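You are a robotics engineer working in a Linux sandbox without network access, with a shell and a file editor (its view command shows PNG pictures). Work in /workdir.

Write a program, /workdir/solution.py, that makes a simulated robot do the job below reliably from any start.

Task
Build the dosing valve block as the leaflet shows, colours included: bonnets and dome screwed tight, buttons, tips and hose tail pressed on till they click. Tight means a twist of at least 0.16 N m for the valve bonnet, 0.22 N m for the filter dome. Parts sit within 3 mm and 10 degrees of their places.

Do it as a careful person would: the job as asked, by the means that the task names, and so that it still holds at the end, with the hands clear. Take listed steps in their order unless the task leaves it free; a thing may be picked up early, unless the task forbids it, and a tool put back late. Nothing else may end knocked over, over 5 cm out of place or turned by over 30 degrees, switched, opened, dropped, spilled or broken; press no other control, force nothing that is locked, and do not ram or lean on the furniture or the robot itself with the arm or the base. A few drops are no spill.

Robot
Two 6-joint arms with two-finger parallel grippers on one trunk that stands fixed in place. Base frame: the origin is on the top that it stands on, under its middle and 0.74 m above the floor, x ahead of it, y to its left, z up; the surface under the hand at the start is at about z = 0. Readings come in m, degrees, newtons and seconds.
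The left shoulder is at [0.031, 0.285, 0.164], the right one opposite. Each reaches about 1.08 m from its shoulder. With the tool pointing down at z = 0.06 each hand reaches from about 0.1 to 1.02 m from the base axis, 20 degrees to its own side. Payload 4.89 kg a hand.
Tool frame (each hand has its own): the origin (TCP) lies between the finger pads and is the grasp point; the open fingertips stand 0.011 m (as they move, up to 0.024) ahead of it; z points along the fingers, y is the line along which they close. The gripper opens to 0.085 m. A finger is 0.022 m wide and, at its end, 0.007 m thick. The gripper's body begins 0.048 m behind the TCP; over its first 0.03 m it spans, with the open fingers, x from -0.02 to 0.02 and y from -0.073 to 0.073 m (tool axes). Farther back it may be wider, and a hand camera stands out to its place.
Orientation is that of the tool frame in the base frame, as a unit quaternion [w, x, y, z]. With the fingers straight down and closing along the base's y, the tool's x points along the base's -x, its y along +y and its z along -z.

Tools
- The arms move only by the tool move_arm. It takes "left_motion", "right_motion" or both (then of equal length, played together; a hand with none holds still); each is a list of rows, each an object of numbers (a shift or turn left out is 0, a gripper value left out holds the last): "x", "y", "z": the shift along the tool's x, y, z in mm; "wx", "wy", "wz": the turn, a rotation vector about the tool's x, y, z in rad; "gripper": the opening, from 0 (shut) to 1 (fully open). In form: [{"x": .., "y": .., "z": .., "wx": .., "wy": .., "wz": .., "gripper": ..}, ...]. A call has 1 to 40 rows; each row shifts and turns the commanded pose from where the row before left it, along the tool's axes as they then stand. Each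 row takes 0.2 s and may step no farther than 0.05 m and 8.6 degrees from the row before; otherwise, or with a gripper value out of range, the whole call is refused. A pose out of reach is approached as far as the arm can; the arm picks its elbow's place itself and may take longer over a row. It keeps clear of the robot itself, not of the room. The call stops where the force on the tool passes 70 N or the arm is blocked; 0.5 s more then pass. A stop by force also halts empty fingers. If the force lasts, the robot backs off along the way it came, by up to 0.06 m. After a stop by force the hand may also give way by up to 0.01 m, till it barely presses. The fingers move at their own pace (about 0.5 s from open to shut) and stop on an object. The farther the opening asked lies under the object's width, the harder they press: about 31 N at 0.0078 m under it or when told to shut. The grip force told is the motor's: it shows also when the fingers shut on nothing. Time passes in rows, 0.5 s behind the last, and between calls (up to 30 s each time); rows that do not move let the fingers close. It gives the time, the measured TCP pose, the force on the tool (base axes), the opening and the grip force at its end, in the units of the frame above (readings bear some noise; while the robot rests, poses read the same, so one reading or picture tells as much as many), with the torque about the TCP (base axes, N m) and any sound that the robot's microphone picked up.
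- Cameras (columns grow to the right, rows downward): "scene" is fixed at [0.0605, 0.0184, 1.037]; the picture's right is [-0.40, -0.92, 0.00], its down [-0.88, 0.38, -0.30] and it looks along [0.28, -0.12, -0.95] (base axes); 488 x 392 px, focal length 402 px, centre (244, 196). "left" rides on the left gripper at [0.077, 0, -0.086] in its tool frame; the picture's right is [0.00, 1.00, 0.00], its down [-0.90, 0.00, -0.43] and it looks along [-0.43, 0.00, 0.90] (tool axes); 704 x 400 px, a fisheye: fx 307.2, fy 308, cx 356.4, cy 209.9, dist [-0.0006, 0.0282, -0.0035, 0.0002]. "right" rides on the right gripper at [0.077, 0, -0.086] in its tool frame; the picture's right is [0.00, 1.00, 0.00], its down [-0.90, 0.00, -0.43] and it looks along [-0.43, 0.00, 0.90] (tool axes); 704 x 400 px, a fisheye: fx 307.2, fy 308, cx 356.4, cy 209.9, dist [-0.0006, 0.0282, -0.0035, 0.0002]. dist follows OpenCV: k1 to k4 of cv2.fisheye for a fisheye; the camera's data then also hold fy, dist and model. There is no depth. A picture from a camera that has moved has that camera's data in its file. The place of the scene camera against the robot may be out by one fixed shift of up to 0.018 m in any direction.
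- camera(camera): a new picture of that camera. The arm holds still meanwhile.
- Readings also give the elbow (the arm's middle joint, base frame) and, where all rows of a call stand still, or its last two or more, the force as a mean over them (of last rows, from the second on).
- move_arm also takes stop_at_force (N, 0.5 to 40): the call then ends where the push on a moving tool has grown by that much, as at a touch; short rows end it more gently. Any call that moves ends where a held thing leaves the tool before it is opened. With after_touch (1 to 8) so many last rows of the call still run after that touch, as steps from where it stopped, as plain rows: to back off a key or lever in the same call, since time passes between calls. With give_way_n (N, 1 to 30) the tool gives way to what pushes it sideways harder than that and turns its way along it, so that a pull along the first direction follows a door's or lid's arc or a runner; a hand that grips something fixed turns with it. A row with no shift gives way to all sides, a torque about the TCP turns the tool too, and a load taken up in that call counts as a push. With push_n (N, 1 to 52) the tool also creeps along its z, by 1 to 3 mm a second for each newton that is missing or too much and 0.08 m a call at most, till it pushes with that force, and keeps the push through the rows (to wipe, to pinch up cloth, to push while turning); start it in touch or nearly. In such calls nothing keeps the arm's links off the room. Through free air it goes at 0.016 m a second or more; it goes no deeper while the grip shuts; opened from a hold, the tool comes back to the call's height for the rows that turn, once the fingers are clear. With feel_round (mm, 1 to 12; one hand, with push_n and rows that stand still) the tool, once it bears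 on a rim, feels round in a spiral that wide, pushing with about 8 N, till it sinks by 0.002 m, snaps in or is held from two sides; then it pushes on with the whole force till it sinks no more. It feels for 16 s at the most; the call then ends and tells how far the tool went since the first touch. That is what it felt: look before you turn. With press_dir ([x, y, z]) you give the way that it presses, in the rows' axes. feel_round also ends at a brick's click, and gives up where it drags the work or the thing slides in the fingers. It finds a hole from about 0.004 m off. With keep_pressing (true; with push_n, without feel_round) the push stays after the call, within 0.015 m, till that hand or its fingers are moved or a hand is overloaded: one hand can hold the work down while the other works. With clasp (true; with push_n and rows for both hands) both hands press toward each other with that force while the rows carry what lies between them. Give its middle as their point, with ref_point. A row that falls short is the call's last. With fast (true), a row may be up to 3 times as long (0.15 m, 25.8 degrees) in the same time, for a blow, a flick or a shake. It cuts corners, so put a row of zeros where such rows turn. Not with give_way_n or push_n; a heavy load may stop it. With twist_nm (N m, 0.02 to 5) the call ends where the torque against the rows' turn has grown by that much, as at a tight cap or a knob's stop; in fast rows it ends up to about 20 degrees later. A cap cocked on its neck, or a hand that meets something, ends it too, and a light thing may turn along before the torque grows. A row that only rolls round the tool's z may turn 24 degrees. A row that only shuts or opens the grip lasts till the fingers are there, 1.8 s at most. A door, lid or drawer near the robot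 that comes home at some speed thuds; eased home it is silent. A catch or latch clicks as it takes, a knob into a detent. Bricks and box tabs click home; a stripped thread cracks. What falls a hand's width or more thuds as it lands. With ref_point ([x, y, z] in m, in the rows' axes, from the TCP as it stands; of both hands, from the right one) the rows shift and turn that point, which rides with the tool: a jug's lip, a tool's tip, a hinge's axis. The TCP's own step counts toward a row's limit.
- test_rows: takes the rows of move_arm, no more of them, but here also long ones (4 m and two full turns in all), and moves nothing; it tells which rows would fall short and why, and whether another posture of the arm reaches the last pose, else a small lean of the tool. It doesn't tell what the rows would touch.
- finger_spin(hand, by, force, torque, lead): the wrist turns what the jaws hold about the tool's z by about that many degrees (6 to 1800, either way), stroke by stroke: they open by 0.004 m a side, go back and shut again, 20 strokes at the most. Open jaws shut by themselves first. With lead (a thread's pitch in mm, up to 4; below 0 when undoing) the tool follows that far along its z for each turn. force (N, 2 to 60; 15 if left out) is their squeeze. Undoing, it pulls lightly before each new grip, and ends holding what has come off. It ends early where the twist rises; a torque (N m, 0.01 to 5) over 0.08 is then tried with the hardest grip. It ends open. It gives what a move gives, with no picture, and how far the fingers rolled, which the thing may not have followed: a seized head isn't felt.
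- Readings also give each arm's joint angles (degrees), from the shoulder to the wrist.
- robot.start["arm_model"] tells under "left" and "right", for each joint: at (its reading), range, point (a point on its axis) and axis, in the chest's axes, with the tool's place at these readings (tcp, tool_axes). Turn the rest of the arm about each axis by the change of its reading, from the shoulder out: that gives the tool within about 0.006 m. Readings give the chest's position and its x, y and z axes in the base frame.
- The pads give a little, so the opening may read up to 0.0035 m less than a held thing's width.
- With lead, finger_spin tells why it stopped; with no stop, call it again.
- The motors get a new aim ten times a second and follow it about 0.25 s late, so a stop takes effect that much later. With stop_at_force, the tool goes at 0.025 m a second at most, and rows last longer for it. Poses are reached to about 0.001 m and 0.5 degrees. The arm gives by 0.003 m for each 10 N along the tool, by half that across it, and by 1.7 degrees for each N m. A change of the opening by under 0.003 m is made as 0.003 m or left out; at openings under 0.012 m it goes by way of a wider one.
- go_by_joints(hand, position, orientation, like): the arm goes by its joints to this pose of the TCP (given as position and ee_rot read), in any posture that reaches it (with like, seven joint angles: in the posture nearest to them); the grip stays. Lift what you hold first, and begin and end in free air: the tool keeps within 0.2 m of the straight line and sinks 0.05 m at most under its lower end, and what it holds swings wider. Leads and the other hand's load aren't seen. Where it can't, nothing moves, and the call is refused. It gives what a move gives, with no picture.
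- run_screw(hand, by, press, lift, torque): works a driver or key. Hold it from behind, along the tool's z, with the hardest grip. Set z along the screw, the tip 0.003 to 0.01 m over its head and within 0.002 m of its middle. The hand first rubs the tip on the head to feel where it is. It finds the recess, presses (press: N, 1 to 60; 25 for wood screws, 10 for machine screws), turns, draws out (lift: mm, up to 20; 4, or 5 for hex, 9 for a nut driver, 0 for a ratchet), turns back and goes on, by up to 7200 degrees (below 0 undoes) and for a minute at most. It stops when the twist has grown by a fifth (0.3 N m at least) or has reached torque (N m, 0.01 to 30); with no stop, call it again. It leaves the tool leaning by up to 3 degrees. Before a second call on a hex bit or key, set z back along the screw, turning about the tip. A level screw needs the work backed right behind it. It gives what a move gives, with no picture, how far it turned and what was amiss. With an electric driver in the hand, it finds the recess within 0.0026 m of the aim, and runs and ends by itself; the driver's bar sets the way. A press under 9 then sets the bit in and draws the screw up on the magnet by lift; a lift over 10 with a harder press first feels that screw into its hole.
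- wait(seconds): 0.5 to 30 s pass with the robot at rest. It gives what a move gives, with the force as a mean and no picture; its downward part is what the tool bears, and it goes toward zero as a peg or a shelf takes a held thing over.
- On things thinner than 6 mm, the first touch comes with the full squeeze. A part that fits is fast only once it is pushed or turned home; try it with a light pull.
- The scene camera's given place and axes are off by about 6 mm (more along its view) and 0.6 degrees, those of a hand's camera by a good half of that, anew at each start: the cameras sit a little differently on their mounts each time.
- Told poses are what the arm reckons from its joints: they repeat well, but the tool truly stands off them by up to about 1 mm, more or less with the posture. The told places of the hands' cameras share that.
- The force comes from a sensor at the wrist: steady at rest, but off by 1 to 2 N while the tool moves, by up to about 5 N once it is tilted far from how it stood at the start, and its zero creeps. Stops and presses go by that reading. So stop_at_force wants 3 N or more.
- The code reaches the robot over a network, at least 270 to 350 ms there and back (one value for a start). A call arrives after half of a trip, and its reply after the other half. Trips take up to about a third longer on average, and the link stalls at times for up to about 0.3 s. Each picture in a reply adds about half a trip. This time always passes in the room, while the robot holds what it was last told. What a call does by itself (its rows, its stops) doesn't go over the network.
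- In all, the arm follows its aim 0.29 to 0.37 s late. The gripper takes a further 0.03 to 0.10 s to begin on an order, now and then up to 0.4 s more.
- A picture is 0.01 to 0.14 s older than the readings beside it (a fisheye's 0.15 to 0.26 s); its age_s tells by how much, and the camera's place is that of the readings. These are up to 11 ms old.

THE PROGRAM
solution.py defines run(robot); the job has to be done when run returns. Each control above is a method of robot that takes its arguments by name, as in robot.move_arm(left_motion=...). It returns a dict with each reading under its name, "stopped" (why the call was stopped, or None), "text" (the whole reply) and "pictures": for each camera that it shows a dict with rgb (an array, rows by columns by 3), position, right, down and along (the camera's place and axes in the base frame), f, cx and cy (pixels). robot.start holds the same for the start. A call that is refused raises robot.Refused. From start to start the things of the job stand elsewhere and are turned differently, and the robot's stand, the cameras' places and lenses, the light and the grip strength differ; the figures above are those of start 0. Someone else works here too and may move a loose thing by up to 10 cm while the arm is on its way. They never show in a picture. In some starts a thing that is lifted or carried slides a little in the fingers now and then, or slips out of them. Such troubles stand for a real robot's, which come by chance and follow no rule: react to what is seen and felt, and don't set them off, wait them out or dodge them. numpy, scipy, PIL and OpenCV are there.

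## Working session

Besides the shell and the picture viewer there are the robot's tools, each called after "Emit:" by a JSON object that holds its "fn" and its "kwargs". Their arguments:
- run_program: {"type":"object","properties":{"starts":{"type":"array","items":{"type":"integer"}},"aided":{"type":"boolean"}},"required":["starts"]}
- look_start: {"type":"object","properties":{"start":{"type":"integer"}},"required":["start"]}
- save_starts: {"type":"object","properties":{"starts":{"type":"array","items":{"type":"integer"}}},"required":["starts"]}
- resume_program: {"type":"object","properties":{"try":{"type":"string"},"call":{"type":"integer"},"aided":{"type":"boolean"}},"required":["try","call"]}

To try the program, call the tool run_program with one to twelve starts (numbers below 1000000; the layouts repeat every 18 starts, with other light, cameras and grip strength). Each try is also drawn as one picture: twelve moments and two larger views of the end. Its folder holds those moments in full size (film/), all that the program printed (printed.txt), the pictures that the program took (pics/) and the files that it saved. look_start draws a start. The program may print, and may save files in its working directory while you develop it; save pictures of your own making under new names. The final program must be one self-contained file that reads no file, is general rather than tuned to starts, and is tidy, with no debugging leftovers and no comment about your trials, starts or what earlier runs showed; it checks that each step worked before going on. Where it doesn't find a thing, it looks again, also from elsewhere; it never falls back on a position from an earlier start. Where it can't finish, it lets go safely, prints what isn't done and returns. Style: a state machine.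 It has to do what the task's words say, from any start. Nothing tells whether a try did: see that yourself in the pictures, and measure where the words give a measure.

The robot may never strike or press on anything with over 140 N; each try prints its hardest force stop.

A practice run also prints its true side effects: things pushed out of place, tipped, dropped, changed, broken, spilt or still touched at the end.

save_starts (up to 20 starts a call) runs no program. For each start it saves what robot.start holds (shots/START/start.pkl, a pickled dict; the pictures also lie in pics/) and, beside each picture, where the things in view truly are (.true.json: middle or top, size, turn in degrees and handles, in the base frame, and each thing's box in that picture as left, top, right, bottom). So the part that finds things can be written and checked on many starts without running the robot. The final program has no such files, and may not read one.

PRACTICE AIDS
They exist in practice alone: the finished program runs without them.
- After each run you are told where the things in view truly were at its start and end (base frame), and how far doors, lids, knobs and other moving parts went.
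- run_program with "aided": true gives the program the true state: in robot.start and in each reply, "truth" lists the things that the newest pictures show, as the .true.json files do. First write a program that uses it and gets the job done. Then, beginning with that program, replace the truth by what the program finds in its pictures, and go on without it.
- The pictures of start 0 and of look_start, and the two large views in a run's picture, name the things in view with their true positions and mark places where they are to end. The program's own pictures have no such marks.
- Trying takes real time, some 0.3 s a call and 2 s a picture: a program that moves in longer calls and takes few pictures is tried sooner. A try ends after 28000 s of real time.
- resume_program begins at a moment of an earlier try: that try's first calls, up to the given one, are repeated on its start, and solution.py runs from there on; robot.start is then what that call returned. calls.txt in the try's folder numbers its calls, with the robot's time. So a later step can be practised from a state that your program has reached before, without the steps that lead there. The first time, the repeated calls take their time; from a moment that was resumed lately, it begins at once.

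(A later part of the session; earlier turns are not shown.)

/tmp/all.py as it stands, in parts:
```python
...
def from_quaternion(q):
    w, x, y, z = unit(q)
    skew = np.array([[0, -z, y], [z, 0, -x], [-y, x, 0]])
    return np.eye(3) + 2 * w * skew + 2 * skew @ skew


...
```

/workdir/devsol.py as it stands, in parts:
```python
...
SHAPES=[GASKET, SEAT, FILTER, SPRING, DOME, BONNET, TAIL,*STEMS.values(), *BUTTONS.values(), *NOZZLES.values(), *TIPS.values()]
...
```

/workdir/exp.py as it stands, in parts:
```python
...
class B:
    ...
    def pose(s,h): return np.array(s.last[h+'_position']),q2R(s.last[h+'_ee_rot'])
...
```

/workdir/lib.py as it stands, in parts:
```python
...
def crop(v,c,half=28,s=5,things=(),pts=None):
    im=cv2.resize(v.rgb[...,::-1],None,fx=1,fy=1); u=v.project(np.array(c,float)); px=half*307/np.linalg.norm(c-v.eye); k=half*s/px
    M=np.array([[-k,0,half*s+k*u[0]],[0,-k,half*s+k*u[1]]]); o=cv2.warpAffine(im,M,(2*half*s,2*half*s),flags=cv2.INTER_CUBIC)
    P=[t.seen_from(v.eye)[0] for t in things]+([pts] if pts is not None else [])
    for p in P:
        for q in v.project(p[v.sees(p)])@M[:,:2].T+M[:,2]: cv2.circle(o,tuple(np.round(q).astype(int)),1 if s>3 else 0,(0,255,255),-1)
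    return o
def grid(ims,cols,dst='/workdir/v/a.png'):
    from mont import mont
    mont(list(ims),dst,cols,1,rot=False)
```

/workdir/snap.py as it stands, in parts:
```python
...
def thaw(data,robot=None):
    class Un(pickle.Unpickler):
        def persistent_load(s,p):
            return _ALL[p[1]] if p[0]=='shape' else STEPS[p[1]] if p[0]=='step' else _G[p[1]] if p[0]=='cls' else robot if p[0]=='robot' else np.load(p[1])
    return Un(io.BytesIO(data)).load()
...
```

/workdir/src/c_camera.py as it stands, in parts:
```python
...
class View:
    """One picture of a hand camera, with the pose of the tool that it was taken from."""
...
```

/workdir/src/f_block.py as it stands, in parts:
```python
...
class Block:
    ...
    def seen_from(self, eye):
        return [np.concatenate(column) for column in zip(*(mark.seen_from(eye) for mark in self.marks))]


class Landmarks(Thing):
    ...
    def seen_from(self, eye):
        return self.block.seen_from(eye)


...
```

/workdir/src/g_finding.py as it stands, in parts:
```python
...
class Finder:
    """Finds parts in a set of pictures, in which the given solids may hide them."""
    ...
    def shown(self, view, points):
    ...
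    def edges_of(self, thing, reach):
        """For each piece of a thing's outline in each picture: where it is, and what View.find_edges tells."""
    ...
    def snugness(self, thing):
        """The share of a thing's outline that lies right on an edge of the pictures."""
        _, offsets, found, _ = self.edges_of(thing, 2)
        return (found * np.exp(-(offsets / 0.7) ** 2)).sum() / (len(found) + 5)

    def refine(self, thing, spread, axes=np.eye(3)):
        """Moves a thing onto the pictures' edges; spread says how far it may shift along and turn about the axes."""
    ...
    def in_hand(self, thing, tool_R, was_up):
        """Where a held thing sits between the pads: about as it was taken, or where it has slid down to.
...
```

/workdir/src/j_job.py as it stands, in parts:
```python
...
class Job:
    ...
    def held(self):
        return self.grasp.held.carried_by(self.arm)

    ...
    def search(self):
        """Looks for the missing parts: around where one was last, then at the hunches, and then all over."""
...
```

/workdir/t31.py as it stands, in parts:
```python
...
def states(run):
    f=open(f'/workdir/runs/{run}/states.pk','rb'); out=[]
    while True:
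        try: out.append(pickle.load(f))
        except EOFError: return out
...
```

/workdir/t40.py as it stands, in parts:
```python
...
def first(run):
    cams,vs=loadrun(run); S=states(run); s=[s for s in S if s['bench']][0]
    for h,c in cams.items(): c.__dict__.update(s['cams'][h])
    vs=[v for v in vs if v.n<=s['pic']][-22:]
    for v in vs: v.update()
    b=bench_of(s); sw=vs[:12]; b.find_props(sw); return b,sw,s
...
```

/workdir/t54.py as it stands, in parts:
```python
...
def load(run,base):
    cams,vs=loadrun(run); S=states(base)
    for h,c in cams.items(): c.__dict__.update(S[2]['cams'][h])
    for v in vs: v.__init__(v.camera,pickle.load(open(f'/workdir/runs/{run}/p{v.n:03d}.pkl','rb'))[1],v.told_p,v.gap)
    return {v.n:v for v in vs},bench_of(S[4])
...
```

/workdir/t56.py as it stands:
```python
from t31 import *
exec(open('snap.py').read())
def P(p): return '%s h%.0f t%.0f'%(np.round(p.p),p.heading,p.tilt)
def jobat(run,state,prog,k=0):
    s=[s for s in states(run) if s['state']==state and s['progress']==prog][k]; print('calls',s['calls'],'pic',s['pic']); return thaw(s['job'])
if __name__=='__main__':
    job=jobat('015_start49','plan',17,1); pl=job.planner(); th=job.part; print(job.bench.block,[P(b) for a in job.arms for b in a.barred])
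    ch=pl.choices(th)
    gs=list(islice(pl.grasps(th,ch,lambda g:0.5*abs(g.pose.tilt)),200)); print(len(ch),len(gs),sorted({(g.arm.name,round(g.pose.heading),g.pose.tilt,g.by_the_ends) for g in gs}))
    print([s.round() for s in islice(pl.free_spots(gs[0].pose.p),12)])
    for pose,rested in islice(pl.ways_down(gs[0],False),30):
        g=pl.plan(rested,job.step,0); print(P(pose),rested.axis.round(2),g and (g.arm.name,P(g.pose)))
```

```bash
cd /workdir; cat src/d_shapes.py src/e_parts.py; cat dev.py lib.py | head -90; grep -h "in_hand" runs/026_*/log.txt | awk '{print}' | python -c "
import sys,re,numpy as np
for l in sys.stdin:
    d=np.array(re.search(r'd\[(.*?)\]',l).group(1).split(),float)
    if np.linalg.norm(d)>1.5: print(l.strip())
"
```

```text
# ---------------------------------------------------------------- turned shapes

class Shape:
    """A turned part. Its profile runs from the foot's middle round to the top's middle.

    Each row holds a radius, a height and the paint of the stretch that begins there:
    "" where its colour tells nothing, None where its edges tell nothing either.
    par is the share of its outline that a picture usually bears out.
    """

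    def __init__(self, name, paint, profile, par=0.7):
        self.name, self.par = name, par
        self.corners = np.array([row[:2] for row in profile], float)
        self.paints = [row[2] for row in profile[:-1]]
        self.radius, self.height = self.corners.max(axis=0)
        self.paint = paint
        self.sections = np.array([(max(a[0], b[0]), a[1], b[1])
                                  for a, b in zip(self.corners, self.corners[1:]) if b[1] > a[1]]).reshape(-1, 3)
        self.bore, self.reach = self.corners[:, 0].min(), np.hypot(self.radius, self.height / 2)
        self.solid = np.zeros((1000, 400), np.uint8)
        cv2.fillPoly(self.solid, [np.round(10 * self.corners + [0, 100]).astype(np.int32)], 1)
        self.solid = cv2.erode(self.solid, np.ones((5, 5), np.uint8))
        self.looks = {}

    def shows(self, points, eye):
        """Which points of the surface the part doesn't hide itself."""
        walk = points[:, None] + unit(eye - points)[:, None] * np.arange(0.8, 75, 0.8)[:, None]
        out = np.minimum(10 * np.hypot(walk[..., 0], walk[..., 1]), 399).astype(int)
        return ~self.solid[np.clip(10 * walk[..., 2] + 100, 0, 999).astype(int), out].any(axis=1)

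    def look(self, eye_out, eye_up):
        """The outline (points, tangents) and the faces (points, paints) seen from the +x side."""
        slant = round(np.degrees(np.arctan2(eye_out, eye_up - self.height / 2)) / 4)
        far = round(6 * np.log(np.hypot(eye_out, eye_up - self.height / 2)))
        if (slant, far) not in self.looks:
            eye = np.exp(far / 6) * about_y(4 * slant + 0.1)[:, 2] + self.height / 2 * UP
            self.looks[slant, far] = (*self.outline(eye), *self.faces(eye))
        return self.looks[slant, far]

    def outline(self, eye):
        stretches = np.diff(self.corners, axis=0)
        normals = unit(stretches[:, ::-1] * [1, -1])
        spacing = max(1.6, self.radius / 7)
        points, tangents = [], []
        for k, (r, z) in enumerate(self.corners[1:-1], start=1):
            if None in self.paints[k - 1:k + 1]:
                continue
            turn = np.linspace(0, 2 * np.pi, max(int(2 * np.pi * r / spacing), 8), endpoint=False)
            below, above = (n[0] * (eye[0] * np.cos(turn) - r) + n[1] * (eye[2] - z) > 0
                            for n in normals[k - 1:k + 1])
            crease = normals[k - 1] @ normals[k] < 0.5 or self.paints[k - 1] != self.paints[k]
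            turn = turn[(below != above) | (below & crease)]
            points.append(round_axis(r, turn, z))
            tangents.append(round_axis(1, turn + np.pi / 2, 0))
        for corner, stretch, normal, paint in zip(self.corners, stretches, normals, self.paints):
            count = int(np.linalg.norm(stretch) / spacing)
            if normal[0] < 0.05 or not count or paint is None:
                continue
            r, z = (corner + ((np.arange(count) + 0.5) / count)[:, None] * stretch).T
            cosine = (r - normal[1] / normal[0] * (eye[2] - z)) / eye[0]
            r, z, cosine = (a[abs(cosine) < 1] for a in (r, z, cosine))
            for turn in (np.arccos(cosine), -np.arccos(cosine)):
                points.append(round_axis(r, turn, z))
                tangents.append(unit(round_axis(stretch[0], turn, stretch[1])))
        points, tangents = np.vstack(points), np.vstack(tangents)
        shown = self.shows(points, eye)
        return points[shown], tangents[shown]

    def faces(self, eye):
        stretches = np.diff(self.corners, axis=0)
        areas = np.cumsum(np.linalg.norm(stretches, axis=1) * (self.corners[:-1, 0] + self.corners[1:, 0]))
        along = np.interp((np.arange(200) + 0.5) / 200, np.append(0, areas) / areas[-1], np.arange(len(self.corners)))
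        k, turn = along.astype(int), 2.39996 * np.arange(200)
        r, z = (self.corners[k] + (along - k)[:, None] * stretches[k]).T
        points = round_axis(r, turn, z)
        facing = (unit(round_axis(stretches[k, 1], turn, -stretches[k, 0])) * unit(eye - points)).sum(axis=1)
        paints = np.array([paint or "" for paint in self.paints])[k]
        shown = (facing > 0.3) & self.shows(points, eye) & (paints != "")
        return points[shown], paints[shown]


def round_axis(radius, turn, height):
    return np.stack(np.broadcast_arrays(radius * np.cos(turn), radius * np.sin(turn), height + 0.0), axis=-1)


@dataclass(eq=False)
class Thing:
    """A shape at a place: the middle of its length, and the way from its foot to its top."""
    shape: Shape
    centre: np.ndarray
    axis: np.ndarray
    score: float = 0.0

    def at(self, height):
        """The point on the axis at this height over the foot."""
        return self.centre + (height - self.shape.height / 2) * self.axis

    def seen_from(self, eye):
        foot = self.at(0)
        up = (eye - foot) @ self.axis
        out = eye - foot - up * self.axis + 1e-6
        axes = np.array([unit(out), np.cross(self.axis, unit(out)), self.axis])
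        edges, tangents, faces, paints = self.shape.look(np.linalg.norm(out), up)
        return foot + edges @ axes, tangents @ axes, foot + faces @ axes, paints

    @property
    def lean(self):
        return angle_between(self.axis, UP)

    def distance(self, points):
        d = points - self.at(0)
        along = (d @ self.axis)[..., None]
        out = np.sqrt(np.maximum((d * d).sum(axis=-1, keepdims=True) - along ** 2, 0))
        radius, low, high = self.shape.sections.T
        outside = np.maximum(out - radius, self.shape.bore - out if self.shape.bore else -np.inf)
        return corner_distance(outside, np.maximum(low - along, along - high)).min(axis=-1)

    def balls(self):
        heights = np.linspace(0.15, 0.85, 4) * self.shape.height
        return np.array([[*self.at(height), np.hypot(self.shape.radius, heights[0])] for height in heights])

    def held_at(self, pose):
        """This thing in the frame of a tool."""
        return replace(self, centre=(self.centre - pose.p) @ pose.R, axis=self.axis @ pose.R)

    def carried_by(self, pose):
        """This thing of a tool's frame in the base frame."""
        return replace(self, centre=pose.R @ self.centre + pose.p, axis=pose.R @ self.axis)

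    def flipped(self):
        return replace(self, axis=-self.axis)

    def sinks_into(self, other):
        core = self.balls()[:, :3]
        return (other.distance(core) + self.distance(core)).min() < -2 or other.distance(core).min() < 0

    def overlaps(self, other):
        return self.sinks_into(other) or other.sinks_into(self) or np.linalg.norm(self.centre - other.centre) < 8


def stem(paint):
    return Shape("stem", paint, [
        (0, 0, paint), (2.8, 0, paint), (3.9, 1.6, paint), (3.9, 17, paint), (7, 24, paint), (9.8, 24, paint),
        (9.8, 29, paint), (3.9, 29, paint), (3.9, 70.3, paint), (2.8, 72, paint), (0, 72, None)])


def button(paint):
    return Shape("button", paint, [
        (0, 8, None), (4.5, 8, ""), (4.5, 0, paint), (12.9, 0, paint), (12.9, 11, paint), (9.6, 14.6, paint),
        (0, 15, None)])


def nozzle(paint):
    return Shape("nozzle", paint, [
        (0, 0, paint), (5.8, 0, paint), (7, 2, paint), (7, 17, paint), (10.9, 17, paint), (10.9, 35, paint),
        (3.7, 35, "dark"), (3.7, 25, None), (0, 25, None)])


def tip(paint):
    return Shape("tip", paint, [
        (0, 0, paint), (2.4, 0, paint), (3.3, 1.6, paint), (3.3, 10.2, paint), (6.7, 10.2, paint),
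        (6.7, 21.8, paint), (3.6, 21.8, paint), (2.7, 30, paint), (0, 30, None)], par=0.5)


GASKET = Shape("gasket", "orange", [
    (16.2, 2.5, "orange"), (16.2, 0, "orange"), (21.3, 0, "orange"), (21.3, 5, "orange"),
    (16.2, 5, "orange"), (16.2, 2.5, None)])
SEAT = Shape("seat", "green", [
    (0, 6.5, None), (4.2, 6.5, ""), (4.2, 0, "green"), (10, 0, "green"), (10.9, 1.5, "green"), (10.9, 14, "green"),
    (4.2, 14, ""), (4.2, 7.5, None), (0, 7.5, None)])
FILTER = Shape("filter", "teal", [
    (0, 0, "teal"), (8.7, 0, "teal"), (10, 1.5, "teal"), (10, 6, "grey"), (10, 36, "teal"), (10, 41, "teal"),
    (9.3, 42, "teal"), (0, 42, None)])
SPRING = Shape("spring", "steel", [(0, 0, "steel"), (7.1, 0, "steel"), (7.1, 20, "steel"), (0, 20, None)], par=0.4)
DOME = Shape("dome", "black", [
    (0, 0, ""), (21, 0, "black"), (21, 8, ""), (19.3, 11, ""), (19.3, 56, ""), (0, 56, None)], par=0.55)
BONNET = Shape("bonnet", "white", [
    (0, 40, None), (16, 40, ""), (16, 0, "white"), (19.7, 0, "white"), (19.7, 48.5, ""), (18.7, 52, "white"),
    (4.2, 52, "dark"), (4.2, 44, None), (0, 44, None)])
TAIL = Shape("hose tail", "brass", [
    (0, 0, "brass"), (4.5, 0, "brass"), (5.5, 2, "brass"), (5.5, 12, "brass"), (9.6, 12, "brass"),
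    (9.6, 24, "brass"), (5.7, 24, "brass"), (5.7, 42, "brass"), (5, 46, "brass"), (0, 46, None)], par=0.5)
AREA = Shape("area to be searched", None, [(0, 0, None), (110, 0, None), (110, 2, None), (0, 2, None)])
STEMS = {paint: stem(paint) for paint in ("blue", "red")}
BUTTONS = {paint: button(paint) for paint in ("blue", "red")}
NOZZLES = {paint: nozzle(paint) for paint in ("white", "black")}
TIPS = {paint: tip(paint) for paint in ("yellow", "purple")}
import sys,os,pickle,glob,json,time
import numpy as np
np.set_printoptions(suppress=True,linewidth=200,precision=2)
LOG=None
def log(*a):
    global LOG
    if LOG is None: LOG=open('log.txt','w')
    print(*a,file=LOG,flush=True)
class Rec:
    """wraps the robot: logs calls and saves pictures"""
    def __init__(s,robot): s.r=robot; s.start=robot.start; s.Refused=robot.Refused; s.last=robot.start; s.n=0; s.calls=0; s.tag=''; s.t0=time.time()
    def _note(s,name,kw,r):
        s.calls+=1
        if 'left_position' in r: s.last=r
        h=kw.get('hand') or ('left' if 'left_motion' in kw else 'right')
        if name=='test_rows' and 'every row' not in r['text']: log(f'#{s.calls} TEST',r['text'][:300])
        if name in('camera','test_rows'): return
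        o={k:v for k,v in kw.items() if not k.endswith('motion') and k!='hand'}
        extra=[l for l in r.get('text','').split('\n') if l.strip() and not any(l.startswith(p) for p in('time_s','left_','right_','chest'))]
        extra=[l for l in extra if 'joints allow' not in l and not l.startswith('stopped')]; st=(r['stopped'] or '').replace('the force on the tool changed by as much as was asked','TOUCH').split('; the commanded')[0]
        log(f"#{s.calls} {time.time()-s.t0:.0f}/{r['time_s']:.0f}s {name[:6]} {h[0]}",np.round(np.array(r[h+'_position'])*1000,1),'F',np.round(r[h+'_force'],1),'Tz %.2f'%r[h+'_wrist_torque'][2],'g %.1f/%.0f'%(r[h+'_finger_gap']*1000,r[h+'_gripper_force']),o or '',st,' | '.join(extra)[:400])
    def camera(s,camera):
        r=s.r.camera(camera=camera); s.n+=1; s._note('camera',{},r)
        pickle.dump((camera,r['pictures'][camera],{k:v for k,v in s.last.items() if k not in('pictures','truth')},s.tag,r.get('truth')),open(f'p{s.n:03d}.pkl','wb')); log(f'#{s.calls} pic {s.n}',s.tag); return r
    def __getattr__(s,name):
        f=getattr(s.r,name)
        def g(**kw):
            r=f(**kw); s._note(name,kw,r); return r
        return g
import glob,pickle,json,os,time,sys
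SRC=''.join(open(f).read() for f in sorted(glob.glob('/workdir/src/*.py')))
exec(compile(SRC,'SRC','exec'))
SHAPES=[GASKET, SEAT, FILTER, SPRING, DOME, BONNET, TAIL,*STEMS.values(), *BUTTONS.values(), *NOZZLES.values(), *TIPS.values()]
np.set_printoptions(suppress=True,linewidth=200,precision=2)
A=lambda *x:np.array(x,float)
def loadrun(run):
    d=f'/workdir/runs/{run}/'; k=int(run.split('start')[1]); cams={}; vs=[]
    for f in sorted(glob.glob(d+'p[0-9]*.pkl')):
        rec=pickle.load(open(f,'rb')); h,pic,r=rec[:3]
        if h not in cams:
            c=Camera.__new__(Camera); c.told_R=about_y(-25.47)@about_z(90); c.told_p=A(77,0,-86); c.error=np.zeros(6); c.offset=np.zeros(3); c.white=np.full(3,4.8); cams[h]=c
        v=View(cams[h],pic,1000*np.array(r[h+'_position']),1000*r[h+'_finger_gap']); v.tag=rec[3] if len(rec)>3 else ''; v.truth=rec[4] if len(rec)>4 else None; v.h=h; v.n=int(f[-7:-4]); vs.append(v)
    return cams,vs
def crop(v,c,half=28,s=5,things=(),pts=None):
    im=cv2.resize(v.rgb[...,::-1],None,fx=1,fy=1); u=v.project(np.array(c,float)); px=half*307/np.linalg.norm(c-v.eye); k=half*s/px
    M=np.array([[-k,0,half*s+k*u[0]],[0,-k,half*s+k*u[1]]]); o=cv2.warpAffine(im,M,(2*half*s,2*half*s),flags=cv2.INTER_CUBIC)
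    P=[t.seen_from(v.eye)[0] for t in things]+([pts] if pts is not None else [])
    for p in P:
        for q in v.project(p[v.sees(p)])@M[:,:2].T+M[:,2]: cv2.circle(o,tuple(np.round(q).astype(int)),1 if s>3 else 0,(0,255,255),-1)
    return o
def grid(ims,cols,dst='/workdir/v/a.png'):
    from mont import mont
    mont(list(ims),dst,cols,1,rot=False)
in_hand tip d[-2.6 -0.1  3.6] turn[ 0.  -0.1 -0. ] s0.96 snug 0.58 cpu0.0
in_hand seat d[-1.5  0.  -0.1] turn[-0.   0.3 -0. ] s1.13 snug 0.43 cpu0.0
in_hand bonnet d[-1.  -0.1  1.8] turn[-0.   0.1 -0.1] s0.92 snug 0.56 cpu0.1
in_hand bonnet d[-1.  -0.1  1.7] turn[ 0. -0.  0.] s1.05 snug 0.56 cpu0.1
in_hand tip d[-1.3  0.   4.2] turn[-0.  -0.1  0. ] s0.81 snug 0.52 cpu0.1
in_hand spring d[ 0.   0.1 -2.5] turn[-0.1 -0.  -0. ] s1.19 snug 0.44 cpu0.1
in_hand bonnet d[-0.8 -0.1  1.3] turn[ 0.1  0.2 -0. ] s1.01 snug 0.55 cpu0.0
in_hand tip d[-3.1  0.1  4.6] turn[ 0. -0. -0.] s1.01 snug 0.52 cpu0.0
in_hand tip d[-5.1  0.   6.5] turn[ 0. -0. -0.] s1.08 snug 0.51 cpu0.0
in_hand bonnet d[-1.8  0.1  2.7] turn[-0.1  0.3  0.1] s0.46 snug 0.51 cpu0.1
```

```bash
cd /workdir; cat t31.py | head -40; cat > t80.py <<'E'
from t56 import *
import re
NAMES={'gasket':'gasket','seat':'valve seat','filter':'inlet filter','stem':'stem','spring':'spring','dome':'dome','bonnet':'bonnet','button':'button','nozzle':'nozzle','hose tail':'hose tail','tip':'tip'}
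def aims(run):
    S=states(run)
    for s,nx in zip(S,S[1:]):
        if s['state']=='aim':
            job=thaw(s['job']); h,pic,r,tag,truth=pickle.load(open(f'/workdir/runs/{run}/p{s["pic"]+1:03d}.pkl','rb'))
            view=View(job.arm.camera,pic,job.arm.told_p,job.arm.gap)
            yield s,job,view,truth,nx
if __name__=='__main__':
  for run in sys.argv[1:]:
    for s,job,view,truth,nx in aims(run):
        arm=job.arm; held=job.held
        c=[t for t in (truth or []) if NAMES[held.shape.name] in t['name'] and 'middle' in t]
        if not c: 
            print(run,s['progress'],held.shape.name,'no truth'); continue
        tr=min((1000*np.array(t['middle']) for t in c),key=lambda p:np.linalg.norm(p-held.centre))
        seen=Finder(job.bench,[view]).in_hand(held,arm.R,arm.R@job.grasp.pose.R[2])
        a,b=(tr-held.centre)@arm.R,(tr-seen.centre)@arm.R
        if max(np.linalg.norm(a[[0,2]]),np.linalg.norm(b[[0,2]]))>1.8: print(run,s['calls'],s['progress'],held.shape.name,'true-prior',a.round(1),'true-post',b.round(1),'s%.2f'%seen.score,'tilt %.0f>%.0f'%(job.grasp.pose.tilt,arm.pose.tilt))
E
export OMP_NUM_THREADS=1 OPENBLAS_NUM_THREADS=1; python - <<'E'
import pickle
r=pickle.load(open('/workdir/runs/026_start72/p030.pkl','rb')); print(r[4][:2])
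E
time python t80.py $(ls runs | grep '^026')
```

```text
from lib import *
def states(run):
    f=open(f'/workdir/runs/{run}/states.pk','rb'); out=[]
    while True:
        try: out.append(pickle.load(f))
        except EOFError: return out
def setup(run):
    cams,vs=loadrun(run); S=states(run)
    for h,c in cams.items(): c.__dict__.update(S[2]['cams'][h])
    for v in vs: v.__init__(v.camera,pickle.load(open(f'/workdir/runs/{run}/p{v.n:03d}.pkl','rb'))[1],v.told_p,v.gap)
    return cams,{v.n:v for v in vs},S
def bench_of(s):
    o,h,lo,lh=s['bench']; return Bench(Block(o,h),Block(lo,lh))
if __name__=='__main__':
  for run in sys.argv[1:]:
    cams,V,S=setup(run)
    for s in S:
        if s['state']=='check':
            b=bench_of(s); k=s['progress']; v=V[s['pic']+1]
            for kk in [k]+[j for j in range(k+1,18) if STEPS[j].place==STEPS[k].place][:1]:
                F=Finder(b,[v],[t.thing(b.block,t.home) for t in STEPS[:kk] if STEPS.index(t)<=k]+b.block.marks); st=STEPS[kk]
                r=F.slid(st.thing(b.block,st.home),np.outer(np.arange(-2,st.rim-st.home+2,.5),UP)); r=F.refine(r,[.3,.6,3,3,3,.01])
                print('   ABSENT' if kk>k else '',st,(r.centre-st.thing(b.block,st.home).centre).round(1),'l%.1f s%.2f snug %.2f'%(r.lean,r.score,F.snugness(r)),end='')
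            print()
[{'name': 'valve seat', 'centre': [0.305, 0.115, 0.016], 'size': [0.022, 0.022, 0.014], 'yaw': -90.0, 'tilt': 0, 'foot_top_z': [0.009, 0.023]}, {'name': 'blue valve stem', 'centre': [0.431, 0.095, 0.045], 'size': [0.02, 0.02, 0.072], 'yaw': -94.0, 'tilt': 0, 'foot_top_z': [0.009, 0.081]}]
026_start59 0 gasket no truth
026_start59 1 seat no truth
026_start59 2 seat no truth
026_start59 3 filter no truth
026_start59 4 stem no truth
026_start59 5 stem no truth
026_start59 6 spring no truth
026_start59 7 spring no truth
026_start59 8 dome no truth
026_start59 9 bonnet no truth
026_start59 10 bonnet no truth
026_start59 10 bonnet no truth
026_start59 10 bonnet no truth
026_start59 11 button no truth
026_start59 12 button no truth
026_start59 13 nozzle no truth
026_start59 14 nozzle no truth
026_start59 15 hose tail no truth
026_start59 16 tip no truth
026_start59 17 tip no truth
026_start59 17 tip no truth
026_start60 0 gasket no truth
026_start60 1 seat no truth
026_start60 2 seat no truth
026_start60 2 seat no truth
026_start60 2 seat no truth
026_start60 3 filter no truth
026_start60 4 stem no truth
026_start60 5 stem no truth
026_start60 6 spring no truth
026_start60 7 spring no truth
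026_start60 8 dome no truth
026_start60 9 bonnet no truth
026_start60 10 bonnet no truth
026_start60 10 bonnet no truth
026_start60 11 button no truth
026_start60 12 button no truth
026_start60 13 nozzle no truth
026_start60 14 nozzle no truth
026_start60 15 hose tail no truth
026_start60 16 tip no truth
026_start60 17 tip no truth
026_start67 0 gasket no truth
026_start67 1 seat no truth
026_start67 1 seat no truth
026_start67 1 seat no truth
026_start67 2 seat no truth
026_start67 3 filter no truth
026_start67 4 stem no truth
026_start67 5 stem no truth
026_start67 6 spring no truth
026_start67 7 spring no truth
026_start67 8 dome no truth
026_start67 9 bonnet no truth
026_start67 10 bonnet no truth
026_start67 10 bonnet no truth
026_start67 11 button no truth
026_start67 12 button no truth
026_start67 13 nozzle no truth
026_start67 14 nozzle no truth
026_start67 15 hose tail no truth
026_start67 16 tip no truth
026_start67 17 tip no truth
026_start67 17 tip no truth
026_start68 0 gasket no truth
026_start68 1 seat no truth
026_start68 2 seat no truth
026_start68 3 filter no truth
026_start68 4 stem no truth
026_start68 5 stem no truth
026_start68 6 spring no truth
026_start68 7 spring no truth
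026_start68 8 dome no truth
026_start68 9 bonnet no truth
026_start68 10 bonnet no truth
026_start68 10 bonnet no truth
026_start68 11 button no truth
026_start68 12 button no truth
026_start68 13 nozzle no truth
026_start68 14 nozzle no truth
026_start68 15 hose tail no truth
026_start68 16 tip no truth
026_start68 17 tip no truth
026_start68 17 tip no truth
026_start70 0 gasket no truth
026_start70 1 seat no truth
026_start70 2 seat no truth
026_start70 3 filter no truth
026_start70 4 stem no truth
026_start70 5 stem no truth
026_start70 6 spring no truth
026_start70 7 spring no truth
026_start70 8 dome no truth
026_start70 9 bonnet no truth
026_start70 10 bonnet no truth
026_start70 10 bonnet no truth
026_start70 11 button no truth
026_start70 12 button no truth
026_start70 13 nozzle no truth
026_start70 14 nozzle no truth
026_start70 15 hose tail no truth
026_start70 16 tip no truth
026_start70 17 tip no truth
026_start71 0 gasket no truth
026_start71 1 seat no truth
026_start71 2 seat no truth
026_start71 3 filter no truth
026_start71 4 stem no truth
026_start71 5 stem no truth
026_start71 6 spring no truth
026_start71 7 spring no truth
026_start71 8 dome no truth
026_start71 9 bonnet no truth
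026_start71 10 bonnet no truth
026_start71 11 button no truth
026_start71 12 button no truth
026_start71 13 nozzle no truth
026_start71 14 nozzle no truth
026_start71 15 hose tail no truth
026_start71 16 tip no truth
026_start71 17 tip no truth
026_start72 0 gasket no truth
026_start72 1 seat no truth
026_start72 1 seat no truth
026_start72 2 seat no truth
026_start72 3 filter no truth
026_start72 4 stem no truth
026_start72 5 stem no truth
026_start72 6 spring no truth
026_start72 7 spring no truth
026_start72 8 dome no truth
026_start72 9 bonnet no truth
026_start72 10 bonnet no truth
026_start72 10 bonnet no truth
026_start72 11 button no truth
026_start72 12 button no truth
026_start72 13 nozzle no truth
026_start72 14 nozzle no truth
026_start72 15 hose tail no truth
026_start72 16 tip no truth
026_start72 17 tip no truth
026_start72 17 tip no truth
026_start72 17 tip no truth
026_start72 17 tip no truth
026_start73 0 gasket no truth
026_start73 1 seat no truth
026_start73 2 seat no truth
026_start73 3 filter no truth
026_start73 4 stem no truth
026_start73 5 stem no truth
026_start73 6 spring no truth
026_start73 7 spring no truth
026_start73 8 dome no truth
026_start73 9 bonnet no truth
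026_start73 10 bonnet no truth
026_start73 11 button no truth
026_start73 12 button no truth
026_start73 13 nozzle no truth
026_start73 14 nozzle no truth
026_start73 15 hose tail no truth
026_start73 16 tip no truth
026_start73 17 tip no truth
026_start73 17 tip no truth
026_start74 0 gasket no truth
026_start74 1 seat no truth
026_start74 2 seat no truth
026_start74 3 filter no truth
026_start74 4 stem no truth
026_start74 5 stem no truth
026_start74 6 spring no truth
026_start74 7 spring no truth
026_start74 8 dome no truth
026_start74 9 bonnet no truth
026_start74 10 bonnet no truth
026_start74 10 bonnet no truth
026_start74 10 bonnet no truth
026_start74 11 button no truth
026_start74 12 button no truth
026_start74 13 nozzle no truth
026_start74 14 nozzle no truth
026_start74 15 hose tail no truth
026_start74 16 tip no truth
026_start74 17 tip no truth
026_start75 0 gasket no truth
026_start75 1 seat no truth
026_start75 2 seat no truth
026_start75 3 filter no truth
026_start75 4 stem no truth
026_start75 5 stem no truth
026_start75 6 spring no truth
026_start75 7 spring no truth
026_start75 8 dome no truth
026_start75 9 bonnet no truth
026_start75 10 bonnet no truth
026_start75 10 bonnet no truth
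026_start75 11 button no truth
026_start75 12 button no truth
026_start75 13 nozzle no truth
026_start75 14 nozzle no truth
026_start75 15 hose tail no truth
026_start75 16 tip no truth
026_start75 17 tip no truth
026_start75 17 tip no truth
026_start81 0 gasket no truth
026_start81 1 seat no truth
026_start81 2 seat no truth
026_start81 3 filter no truth
026_start81 4 stem no truth
026_start81 5 stem no truth
026_start81 6 spring no truth
026_start81 7 spring no truth
026_start81 8 dome no truth
026_start81 9 bonnet no truth
026_start81 10 bonnet no truth
026_start81 10 bonnet no truth
026_start81 11 button no truth
026_start81 12 button no truth
026_start81 13 nozzle no truth
026_start81 14 nozzle no truth
026_start81 15 hose tail no truth
026_start81 16 tip no truth
026_start81 17 tip no truth
026_start81 17 tip no truth
026_start81 17 tip no truth
026_start85 0 gasket no truth
026_start85 1 seat no truth
026_start85 2 seat no truth
026_start85 3 filter no truth
026_start85 4 stem no truth
026_start85 5 stem no truth
026_start85 6 spring no truth
026_start85 7 spring no truth
026_start85 8 dome no truth
026_start85 9 bonnet no truth
026_start85 10 bonnet no truth
026_start85 10 bonnet no truth
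026_start85 11 button no truth
026_start85 12 button no truth
026_start85 13 nozzle no truth
026_start85 14 nozzle no truth
026_start85 15 hose tail no truth
026_start85 16 tip no truth
real	0m1.362s
user	0m0.510s
sys	0m0.095s
```

```bash
cd /workdir; export OMP_NUM_THREADS=1 OPENBLAS_NUM_THREADS=1; sed -i "s/'middle' in t/'centre' in t/; s/t\['middle'\]/t['centre']/; s/print(run,s\['progress'\],held.shape.name,'no truth'); continue/continue/" t80.py; time python t80.py $(ls runs | grep '^02[56]') | head -60
```

```text
025_start55 60 0 gasket true-prior [ 0.1 -0.1 -2.3] true-post [ 1.1  0.  -2. ] s1.15 tilt 0>-0
025_start55 306 11 button true-prior [ 0.3 -0.2 -0. ] true-post [-0.1 -0.2  2.1] s1.01 tilt 0>-0
025_start55 461 17 tip true-prior [-0.6 -0.1  0.7] true-post [ 4.6 -0.  -6.6] s1.19 tilt 35>-55
025_start55 467 17 tip true-prior [ 4.7 -0.1 -7.3] true-post [ 5.2 -0.1 -7.2] s1.23 tilt 35>-55
025_start55 475 17 tip true-prior [ 4.9  0.6 -7.6] true-post [ 5.7  0.6 -7.4] s1.02 tilt -55>35
025_start58 179 6 spring true-prior [-1.7 -0.2 -1.5] true-post [-1.3 -0.3  3.1] s1.21 tilt 0>0
025_start59 60 0 gasket true-prior [ 0.5  0.4 -2.4] true-post [ 1.5  0.5 -2.2] s1.06 tilt 0>-0
025_start59 207 6 spring true-prior [ 0.8 -0.2 -1.1] true-post [ 1.6 -0.2 -1.1] s1.04 tilt 0>0
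025_start60 114 2 seat true-prior [ 2.6 -0.3 -0. ] true-post [ 1.5 -0.3 -0.3] s0.73 tilt 35>-14
025_start60 137 2 seat true-prior [ 1.3  0.1 -0.4] true-post [ 2.1  0.1 -3.4] s1.20 tilt 15>15
025_start60 266 6 spring true-prior [ 1.4 -0.1 -1.5] true-post [ 1.2 -0.1 -1.6] s1.26 tilt 0>-0
025_start61 60 0 gasket true-prior [ 0.8  0.1 -2.1] true-post [ 1.5  0.2 -1.8] s1.12 tilt 0>0
025_start66 197 6 spring true-prior [-2.   0.3 -0.1] true-post [-2.1  0.4  2.4] s1.22 tilt 0>-0
026_start59 188 5 stem true-prior [ 1.5  0.9 -1. ] true-post [ 1.5  0.9 -1. ] s0.88 tilt 0>0
026_start59 216 6 spring true-prior [ 0.9  0.4 -1.4] true-post [ 1.4  0.6 -1.4] s1.26 tilt 0>0
026_start59 245 7 spring true-prior [ 1.2  0.4 -1.3] true-post [ 1.7  0.4 -1.2] s1.37 tilt 0>0
026_start59 295 9 bonnet true-prior [ 1.6  0.8 -1.1] true-post [ 1.3  0.8 -1.2] s1.14 tilt 0>-0
026_start59 620 17 tip true-prior [-0.4 -0.5 -0.9] true-post [ 2.2 -0.4 -4.5] s0.96 tilt 30>-59
026_start60 311 7 spring true-prior [ 0.3 -0.6 -1.8] true-post [ 1.1 -0.5 -1.7] s1.30 tilt 0>0
026_start60 398 10 bonnet true-prior [0.7 0.2 1.3] true-post [ 1.8  0.3 -0.5] s0.92 tilt -20>70
026_start67 66 0 gasket true-prior [ 0.7  0.6 -1.6] true-post [ 1.4  0.8 -1.3] s1.22 tilt 0>-0
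026_start70 599 17 tip true-prior [0.4 0.4 0.8] true-post [ 1.7  0.4 -3.4] s0.81 tilt 60>-30
026_start71 246 7 spring true-prior [-0.5  0.2 -1.9] true-post [ 0.2  0.1 -1.8] s1.17 tilt 0>-0
026_start72 262 7 spring true-prior [-1.4  0.3 -1.3] true-post [-1.5  0.2  1.2] s1.19 tilt 0>-0
026_start72 554 17 tip true-prior [-0.5 -0.1 -0.6] true-post [ 2.6 -0.2 -5.2] s1.01 tilt 40>-50
026_start72 560 17 tip true-prior [ 2.4  0.2 -5.2] true-post [  7.6   0.1 -11.7] s1.08 tilt 40>-50
026_start72 568 17 tip true-prior [  7.6  -0.6 -12.1] true-post [  8.   -0.6 -11.9] s0.96 tilt -50>40
026_start74 217 6 spring true-prior [-0.3 -0.6 -2. ] true-post [ 0.3 -0.6 -1.9] s1.02 tilt 0>0
026_start81 324 10 bonnet true-prior [-0.1 -0.6  1.8] true-post [ 1.6 -0.7 -1. ] s0.46 tilt 40>-50
real	0m21.496s
user	0m17.361s
sys	0m3.231s
```

```bash
cd /workdir; export OMP_NUM_THREADS=1 OPENBLAS_NUM_THREADS=1; cat > t81.py <<'E'
from t80 import *
ims=[]
for run,call in (('026_start72',554),('025_start55',461),('026_start59',620),('026_start70',599)):
    for s,job,view,truth,nx in aims(run):
        if s['calls']!=call: continue
        arm=job.arm; held=job.held; F=Finder(job.bench,[view])
        seen=F.in_hand(held,arm.R,arm.R@job.grasp.pose.R[2]); first=F.refine(held,[1,.3,.5,.5,1,.5],arm.R)
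        print(run,'first s%.2f snug %.2f n%d| chosen s%.2f snug %.2f n%d'%(first.score,F.snugness(first),len(F.edges_of(first,2)[1]),seen.score,F.snugness(seen),len(F.edges_of(seen,2)[1])),job.grasp.held.centre.round(1))
        pts=lambda t:(lambda e:e[F.shown(view,e)])(t.seen_from(view.eye)[0])
        ims+=[crop(view,held.centre,26,7),crop(view,held.centre,26,7,pts=pts(first)),crop(view,held.centre,26,7,pts=pts(seen))]
grid(ims,3)
E
python t81.py
```

```text
026_start72 first s0.80 snug 0.42 n72| chosen s1.01 snug 0.52 n81 [-1.7 -0.  24.4]
025_start55 first s0.90 snug 0.55 n60| chosen s1.19 snug 0.59 n87 [-0.4 -0.  23.8]
026_start59 first s0.77 snug 0.52 n59| chosen s0.96 snug 0.58 n73 [-0.1 -0.  23. ]
026_start70 first s0.45 snug 0.35 n68| chosen s0.81 snug 0.52 n75 [-6.4 -0.  21.2]
```

View /workdir/v/a.png

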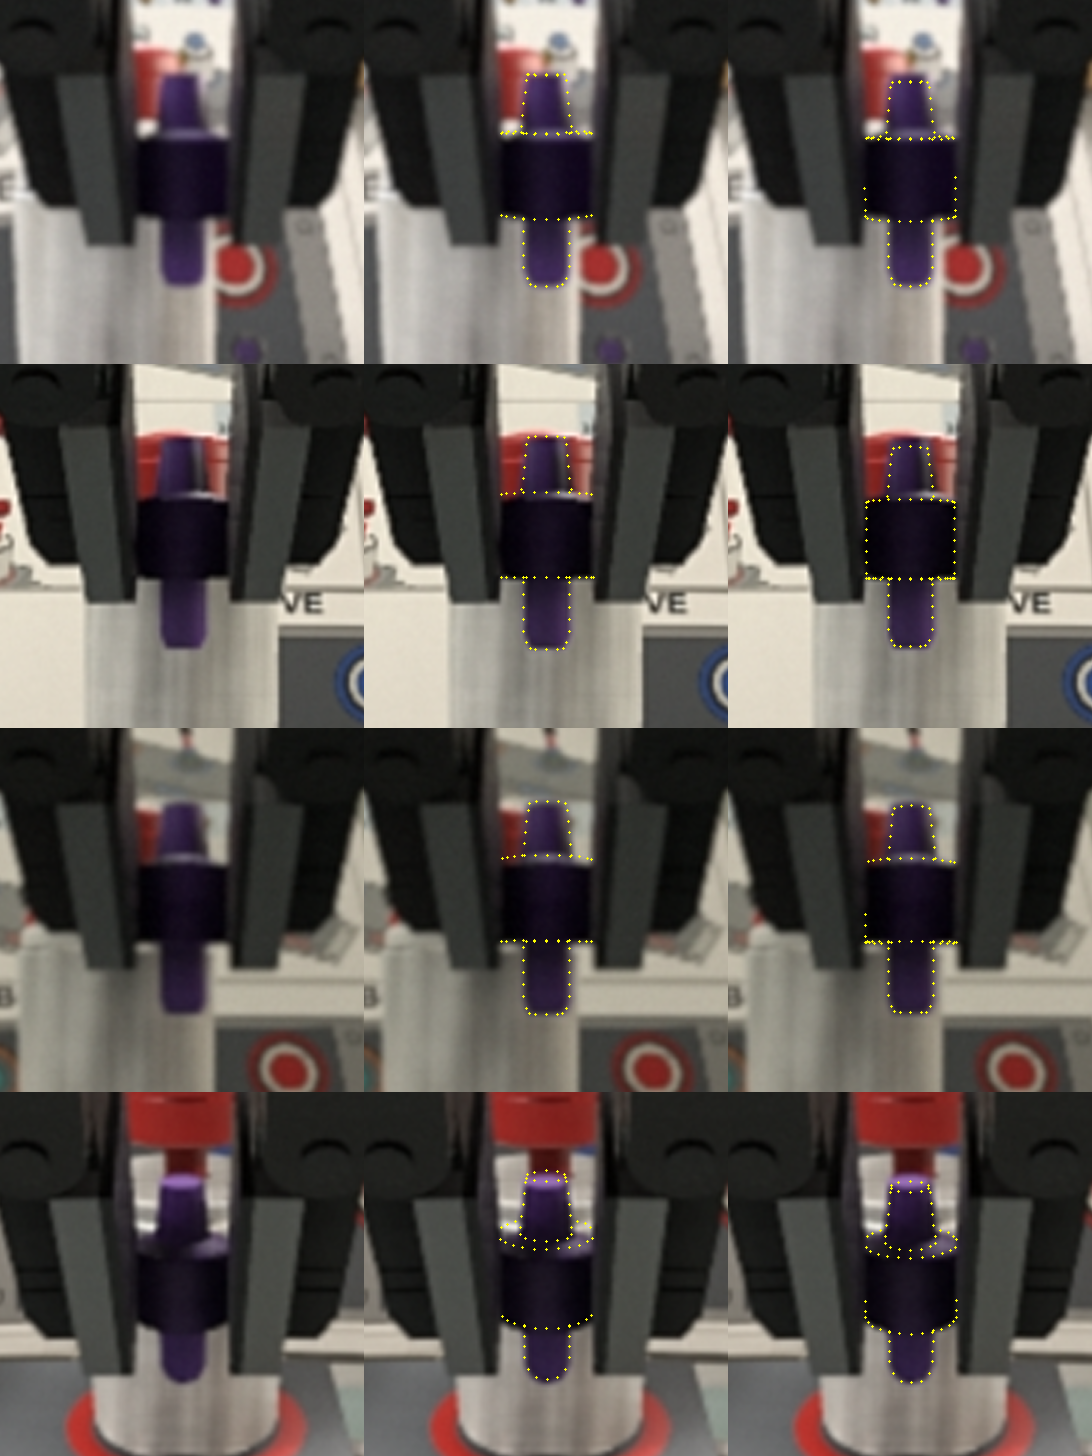

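```bash
cd /workdir; export OMP_NUM_THREADS=1 OPENBLAS_NUM_THREADS=1; cat > t82.py <<'E'
from t80 import *
for run in sorted(os.listdir('runs')):
    if not os.path.exists(f'runs/{run}/states.pk'): continue
    try: S=states(run)
    except Exception as e: continue
    for s,pv in zip(S[1:],S):
        if s['state']=='aim' and s.get('held') and pv['state']=='carry':
            try: h,pic,r,tag,truth=pickle.load(open(f'/workdir/runs/{run}/p{s["pic"]+1:03d}.pkl','rb'))
            except Exception: continue
            if not truth: continue
            R=from_quaternion(np.array(r[h+'_ee_rot'])); p=1000*np.array(r[h+'_position'])+s['cams'][h]['offset']; sh=SHAPES[s['held'][0]]
            c=p+R@s['held'][1]
            cs=[1000*np.array(t['centre']) for t in truth if NAMES[sh.name] in t['name'] and 'centre' in t]
            if not cs: continue
            d=(min(cs,key=lambda q:np.linalg.norm(q-c))-c)
            if 2.4<np.linalg.norm(d)<40: print(run,s['calls'],sh.name,'tool',(d@R).round(1),'world',d.round(1),'down in tool',(-UP@R).round(2))
E
python t82.py
```

```text
009_start10 60 gasket tool [ 0.6  0.2 -5.2] world [-0.6  0.2  5.2] down in tool [ 0. -0.  1.]
009_start5 60 gasket tool [-0.6  0.1 -3.1] world [0.6 0.1 3.1] down in tool [-0.01  0.01  1.  ]
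010_start8 60 gasket tool [-0.1  0.2 -2.4] world [0.1 0.2 2.4] down in tool [-0. -0.  1.]
012_start10 60 gasket tool [ 0.3 -0.7 -2.9] world [-0.3 -0.7  2.9] down in tool [0.01 0.   1.  ]
012_start10 598 tip tool [ 1.7  0.1 -2.2] world [-1.4  0.9  2.2] down in tool [-0.01 -0.    1.  ]
012_start11 310 bonnet tool [-2.9  0.5  3.5] world [-1.6  0.5 -4.3] down in tool [-0.87  0.    0.5 ]
012_start12 205 spring tool [-2.3  0.9 -2. ] world [2.3 0.9 2. ] down in tool [ 0. -0.  1.]
012_start12 286 bonnet tool [-6.2  0.3  4. ] world [ 6.2  4.  -0.3] down in tool [0.51 0.   0.86]
012_start13 192 gasket tool [ 0.2 -0.1 -6.3] world [ 0.4 -0.1  6.3] down in tool [-0.09 -0.    1.  ]
012_start4 535 tip tool [-0.1  0.4 -2.4] world [0.3 0.3 2.4] down in tool [-0.  0.  1.]
015_start40 573 tip tool [-0.8  0.4 -2.3] world [0.8 0.4 2.3] down in tool [-0.  0.  1.]
015_start43 187 stem tool [ 0.6  0.5 -2.5] world [0.5 0.1 2.6] down in tool [-0.3   0.    0.95]
015_start47 60 gasket tool [ 0.1  0.3 -2.6] world [-0.1  0.3  2.6] down in tool [0. 0. 1.]
025_start55 475 tip tool [ 4.9  0.6 -7.6] world [0.6 0.3 9. ] down in tool [-0.58  0.01  0.82]
025_start59 60 gasket tool [ 0.5  0.4 -2.4] world [-0.5  0.4  2.4] down in tool [-0. -0.  1.]
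025_start60 114 seat tool [ 2.6 -0.3 -0. ] world [ 1.   2.4 -0.6] down in tool [0.24 0.   0.97]
026_start72 568 tip tool [  7.6  -0.6 -12.1] world [ 1.6 -1.5 14.1] down in tool [-0.65  0.01  0.76]
```

```bash
cd /workdir; cat src/c_camera.py
```

```text
# ---------------------------------------------------------------- pictures

OPPONENTS = np.float32([[1, -0.5, -0.5], [0, 0.866, -0.866], [1 / 3, 1 / 3, 1 / 3]])
# A paint's hue, the tolerance of that hue and the least colour strength.
HUES = {"red": (5, 11, 0.6), "orange": (31, 7, 0.65), "yellow": (53, 8, 0.6), "brass": (50, 9, 0.55),
        "green": (130, 16, 0.33), "teal": (178, 13, 0.33), "blue": (213, 13, 0.45),
        "purple": (279, 20, 0.33), "wood": (36, 16, 0.33)}
# A colourless paint's range of lightness, as a logarithm against the block's grey.
GREYS = {"white": (0.1, 9), "grey": (-0.6, 0.3), "steel": (-1.2, 9), "black": (-9, -0.5), "dark": (-9, -0.4)}


def camera_axes(picture):
    u, _, vt = np.linalg.svd(np.column_stack([picture[key] for key in ("right", "down", "along")]))
    return u @ vt


def ramp(value, zero, one):
    return np.clip((value - zero) / (one - zero), 0, 1)


class Camera:
    """A hand camera: its place on the tool as told and as calibrated, and its colour cast."""

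    def __init__(self, picture, tool_p, tool_R):
        self.told_R = tool_R.T @ camera_axes(picture)
        self.told_p = tool_R.T @ (1000 * np.array(picture["position"]) - tool_p)
        self.error = np.zeros(6)        # a shift and a turn in the tool frame
        self.offset = np.zeros(3)       # how far the arm truly stands off its told poses
        self.white = np.full(3, 4.8)    # the logarithm of what the block's grey reads


class View:
    """One picture of a hand camera, with the pose of the tool that it was taken from."""

    def __init__(self, camera, picture, tool_p, gap):
        self.camera, self.told_p, self.gap = camera, tool_p, gap
        self.tool_R = camera_axes(picture) @ camera.told_R.T
        self.focal = np.array([picture["f"], picture["fy"]])
        self.centre = np.array([picture["cx"], picture["cy"]])
        self.lens = picture["dist"]
        self.rgb = np.asarray(picture["rgb"], np.uint8)
        self.size = np.array(self.rgb.shape[1::-1])
        self.update()

    def update(self):
        """Takes over the camera's newest calibration."""
        camera, self.maps = self.camera, {}
        self.tool_p = self.told_p + camera.offset
        self.eye = self.tool_p + self.tool_R @ (camera.told_p + camera.error[:3])
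        self.R = self.tool_R @ rotation(camera.error[3:]) @ camera.told_R

    def project(self, points):
        local = (points - self.eye) @ self.R
        out = np.hypot(local[..., 0], local[..., 1]) + 1e-9
        angle = np.arctan2(out, local[..., 2])
        square, k = angle * angle, self.lens
        bent = angle * (1 + square * (k[0] + square * (k[1] + square * (k[2] + square * k[3]))))
        return local[..., :2] * (bent / out)[..., None] * self.focal + self.centre

    def sees(self, points):
        """Which points are inside the picture and not behind the gripper."""
        pixels = self.project(points)
        seen = ((pixels > 5) & (pixels < self.size - 6)).all(axis=-1)
        seen &= np.linalg.norm(pixels - self.size / 2, axis=-1) < self.size[0] / 2 - 12
        eye, rays = (self.eye - self.tool_p) @ self.tool_R, (points - self.eye) @ self.tool_R
        g, t = self.gap / 2, fingertip(self.gap)
        for low, high in (([-11, g - 0.3, -60], [11, g + 14, t]),
                          ([-14, g + 2, -90], [14, g + 28, t - 40]),
                          ([-19, 0, -120], [19, 0.5 * g + 52, -46])):
            for flip in ([1, 1, 1], [1, -1, 1]):
                seen &= ~ray_hits_box(eye * flip, rays * flip, low, high)
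        return seen

    def map(self, name):
        """The picture's tones, its edges ("grain") or its likeness to a paint, kept as integers."""
        if name not in self.maps:
            if name == "tone":
                values = cv2.GaussianBlur(np.sqrt(self.rgb + np.float32(8)), (0, 0), 0.7)
            else:
                values = self.grain() if name == "grain" else self.likeness(name)
            self.maps[name] = (1000 * values).astype(np.int16)
        return self.maps[name]

    def read(self, name, pixels):
        flat = np.asarray(pixels, np.float32).reshape(len(pixels), -1, 2)
        values = cv2.remap(self.map(name), flat, None, cv2.INTER_LINEAR)
        return values.reshape(pixels.shape[:-1] + values.shape[2:]) / np.float32(1000)

    def grain(self):
        """The direction of the edges as a vector of the doubled angle, and how clear they are."""
        gx = cv2.Sobel(self.map("tone"), cv2.CV_32F, 1, 0, scale=1 / 8000)
        gy = cv2.Sobel(self.map("tone"), cv2.CV_32F, 0, 1, scale=1 / 8000)
        xx, yy, xy = (gx * gx).sum(axis=2), (gy * gy).sum(axis=2), (gx * gy).sum(axis=2)
        return np.dstack([xx - yy, 2 * xy, xx + yy]) / (xx + yy + 0.17 ** 2)[..., None]

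    def likeness(self, paint):
        logs = np.log(cv2.GaussianBlur(self.rgb, (3, 3), 0.6) + np.float32(8)) - np.float32(self.camera.white)
        warm, green, light = cv2.split(cv2.transform(logs, OPPONENTS))
        strength, hue = cv2.cartToPolar(warm, green, angleInDegrees=True)
        if paint in HUES:
            middle, width, least = HUES[paint]
            return ramp(np.abs(wrap(hue - middle)), 1.6 * width, width) * ramp(strength, 0.7 * least, least)
        darkest, lightest = GREYS[paint]
        like = ramp(light, darkest - 0.3, darkest) * ramp(light, lightest + 0.3, lightest)
        if paint == "steel":
            glitter = np.abs(light - cv2.GaussianBlur(light, (0, 0), 2.5))
            like *= ramp(cv2.GaussianBlur(glitter, (0, 0), 2), 0.03, 0.08)
        return like if paint == "dark" else like * ramp(strength, 0.32, 0.2)

    def support(self, points, tangents, shifts):
        """How well the picture's edges follow an outline (-1 to 1), for each shifted copy of it."""
        dx, dy = unit(self.project(points + 0.1 * tangents) - self.project(points)).T
        grain = self.read("grain", self.project(points + shifts[:, None]))
        return (grain[..., 0] * (dy * dy - dx * dx) - grain[..., 1] * 2 * dx * dy).mean(axis=1)

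    def find_edges(self, points, tangents, reach):
        """Looks across each piece of outline for an edge, up to reach pixels away.

        Gives how far off it lies, whether there is one, and how that distance
        changes as the point moves.
        """
        pixels = self.project(points)
        slopes = np.stack([self.project(points + 0.1 * e) - pixels for e in np.eye(3)], axis=1) / 0.1
        normals = unit(np.einsum("nk,nkc->nc", tangents, slopes))[:, ::-1] * [1, -1]
        steps = np.arange(-reach - 1, reach + 1.01, 0.5)
        tones = self.read("tone", pixels[:, None] + steps[:, None] * normals[:, None])
        contrast = np.linalg.norm(tones[:, 2:] - tones[:, :-2], axis=-1)
        before, here, after, steps = contrast[:, :-2], contrast[:, 1:-1], contrast[:, 2:], steps[2:-2]
        peaks = (here >= before) & (here > after) & (here > 0.12)
        best = np.argmax(peaks * np.sqrt(here) * np.exp(-0.8 * (steps / reach) ** 2), axis=1)
        before, here, after, found = (a[np.arange(len(best)), best] for a in (before, here, after, peaks))
        offsets = steps[best] + 0.25 * np.clip((before - after) / (before - 2 * here + after - 1e-9), -1, 1)
        return offsets, found, np.einsum("nkc,nc->nk", slopes, normals)


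def robust_step(slopes, offsets, scale, spread, strayed):
    """The change of parameters that best explains the offsets, given their prior spread."""
    step = np.zeros(len(spread))
    stiffness = np.diag(1 / np.asarray(spread, float) ** 2)
    for _ in range(5):
        weights = 1 / (1 + ((offsets - slopes @ step) / scale) ** 2)
        step = np.linalg.solve(slopes.T @ (slopes * weights[:, None]) + stiffness,
                               slopes.T @ (weights * offsets) - stiffness @ strayed)
    return step
```

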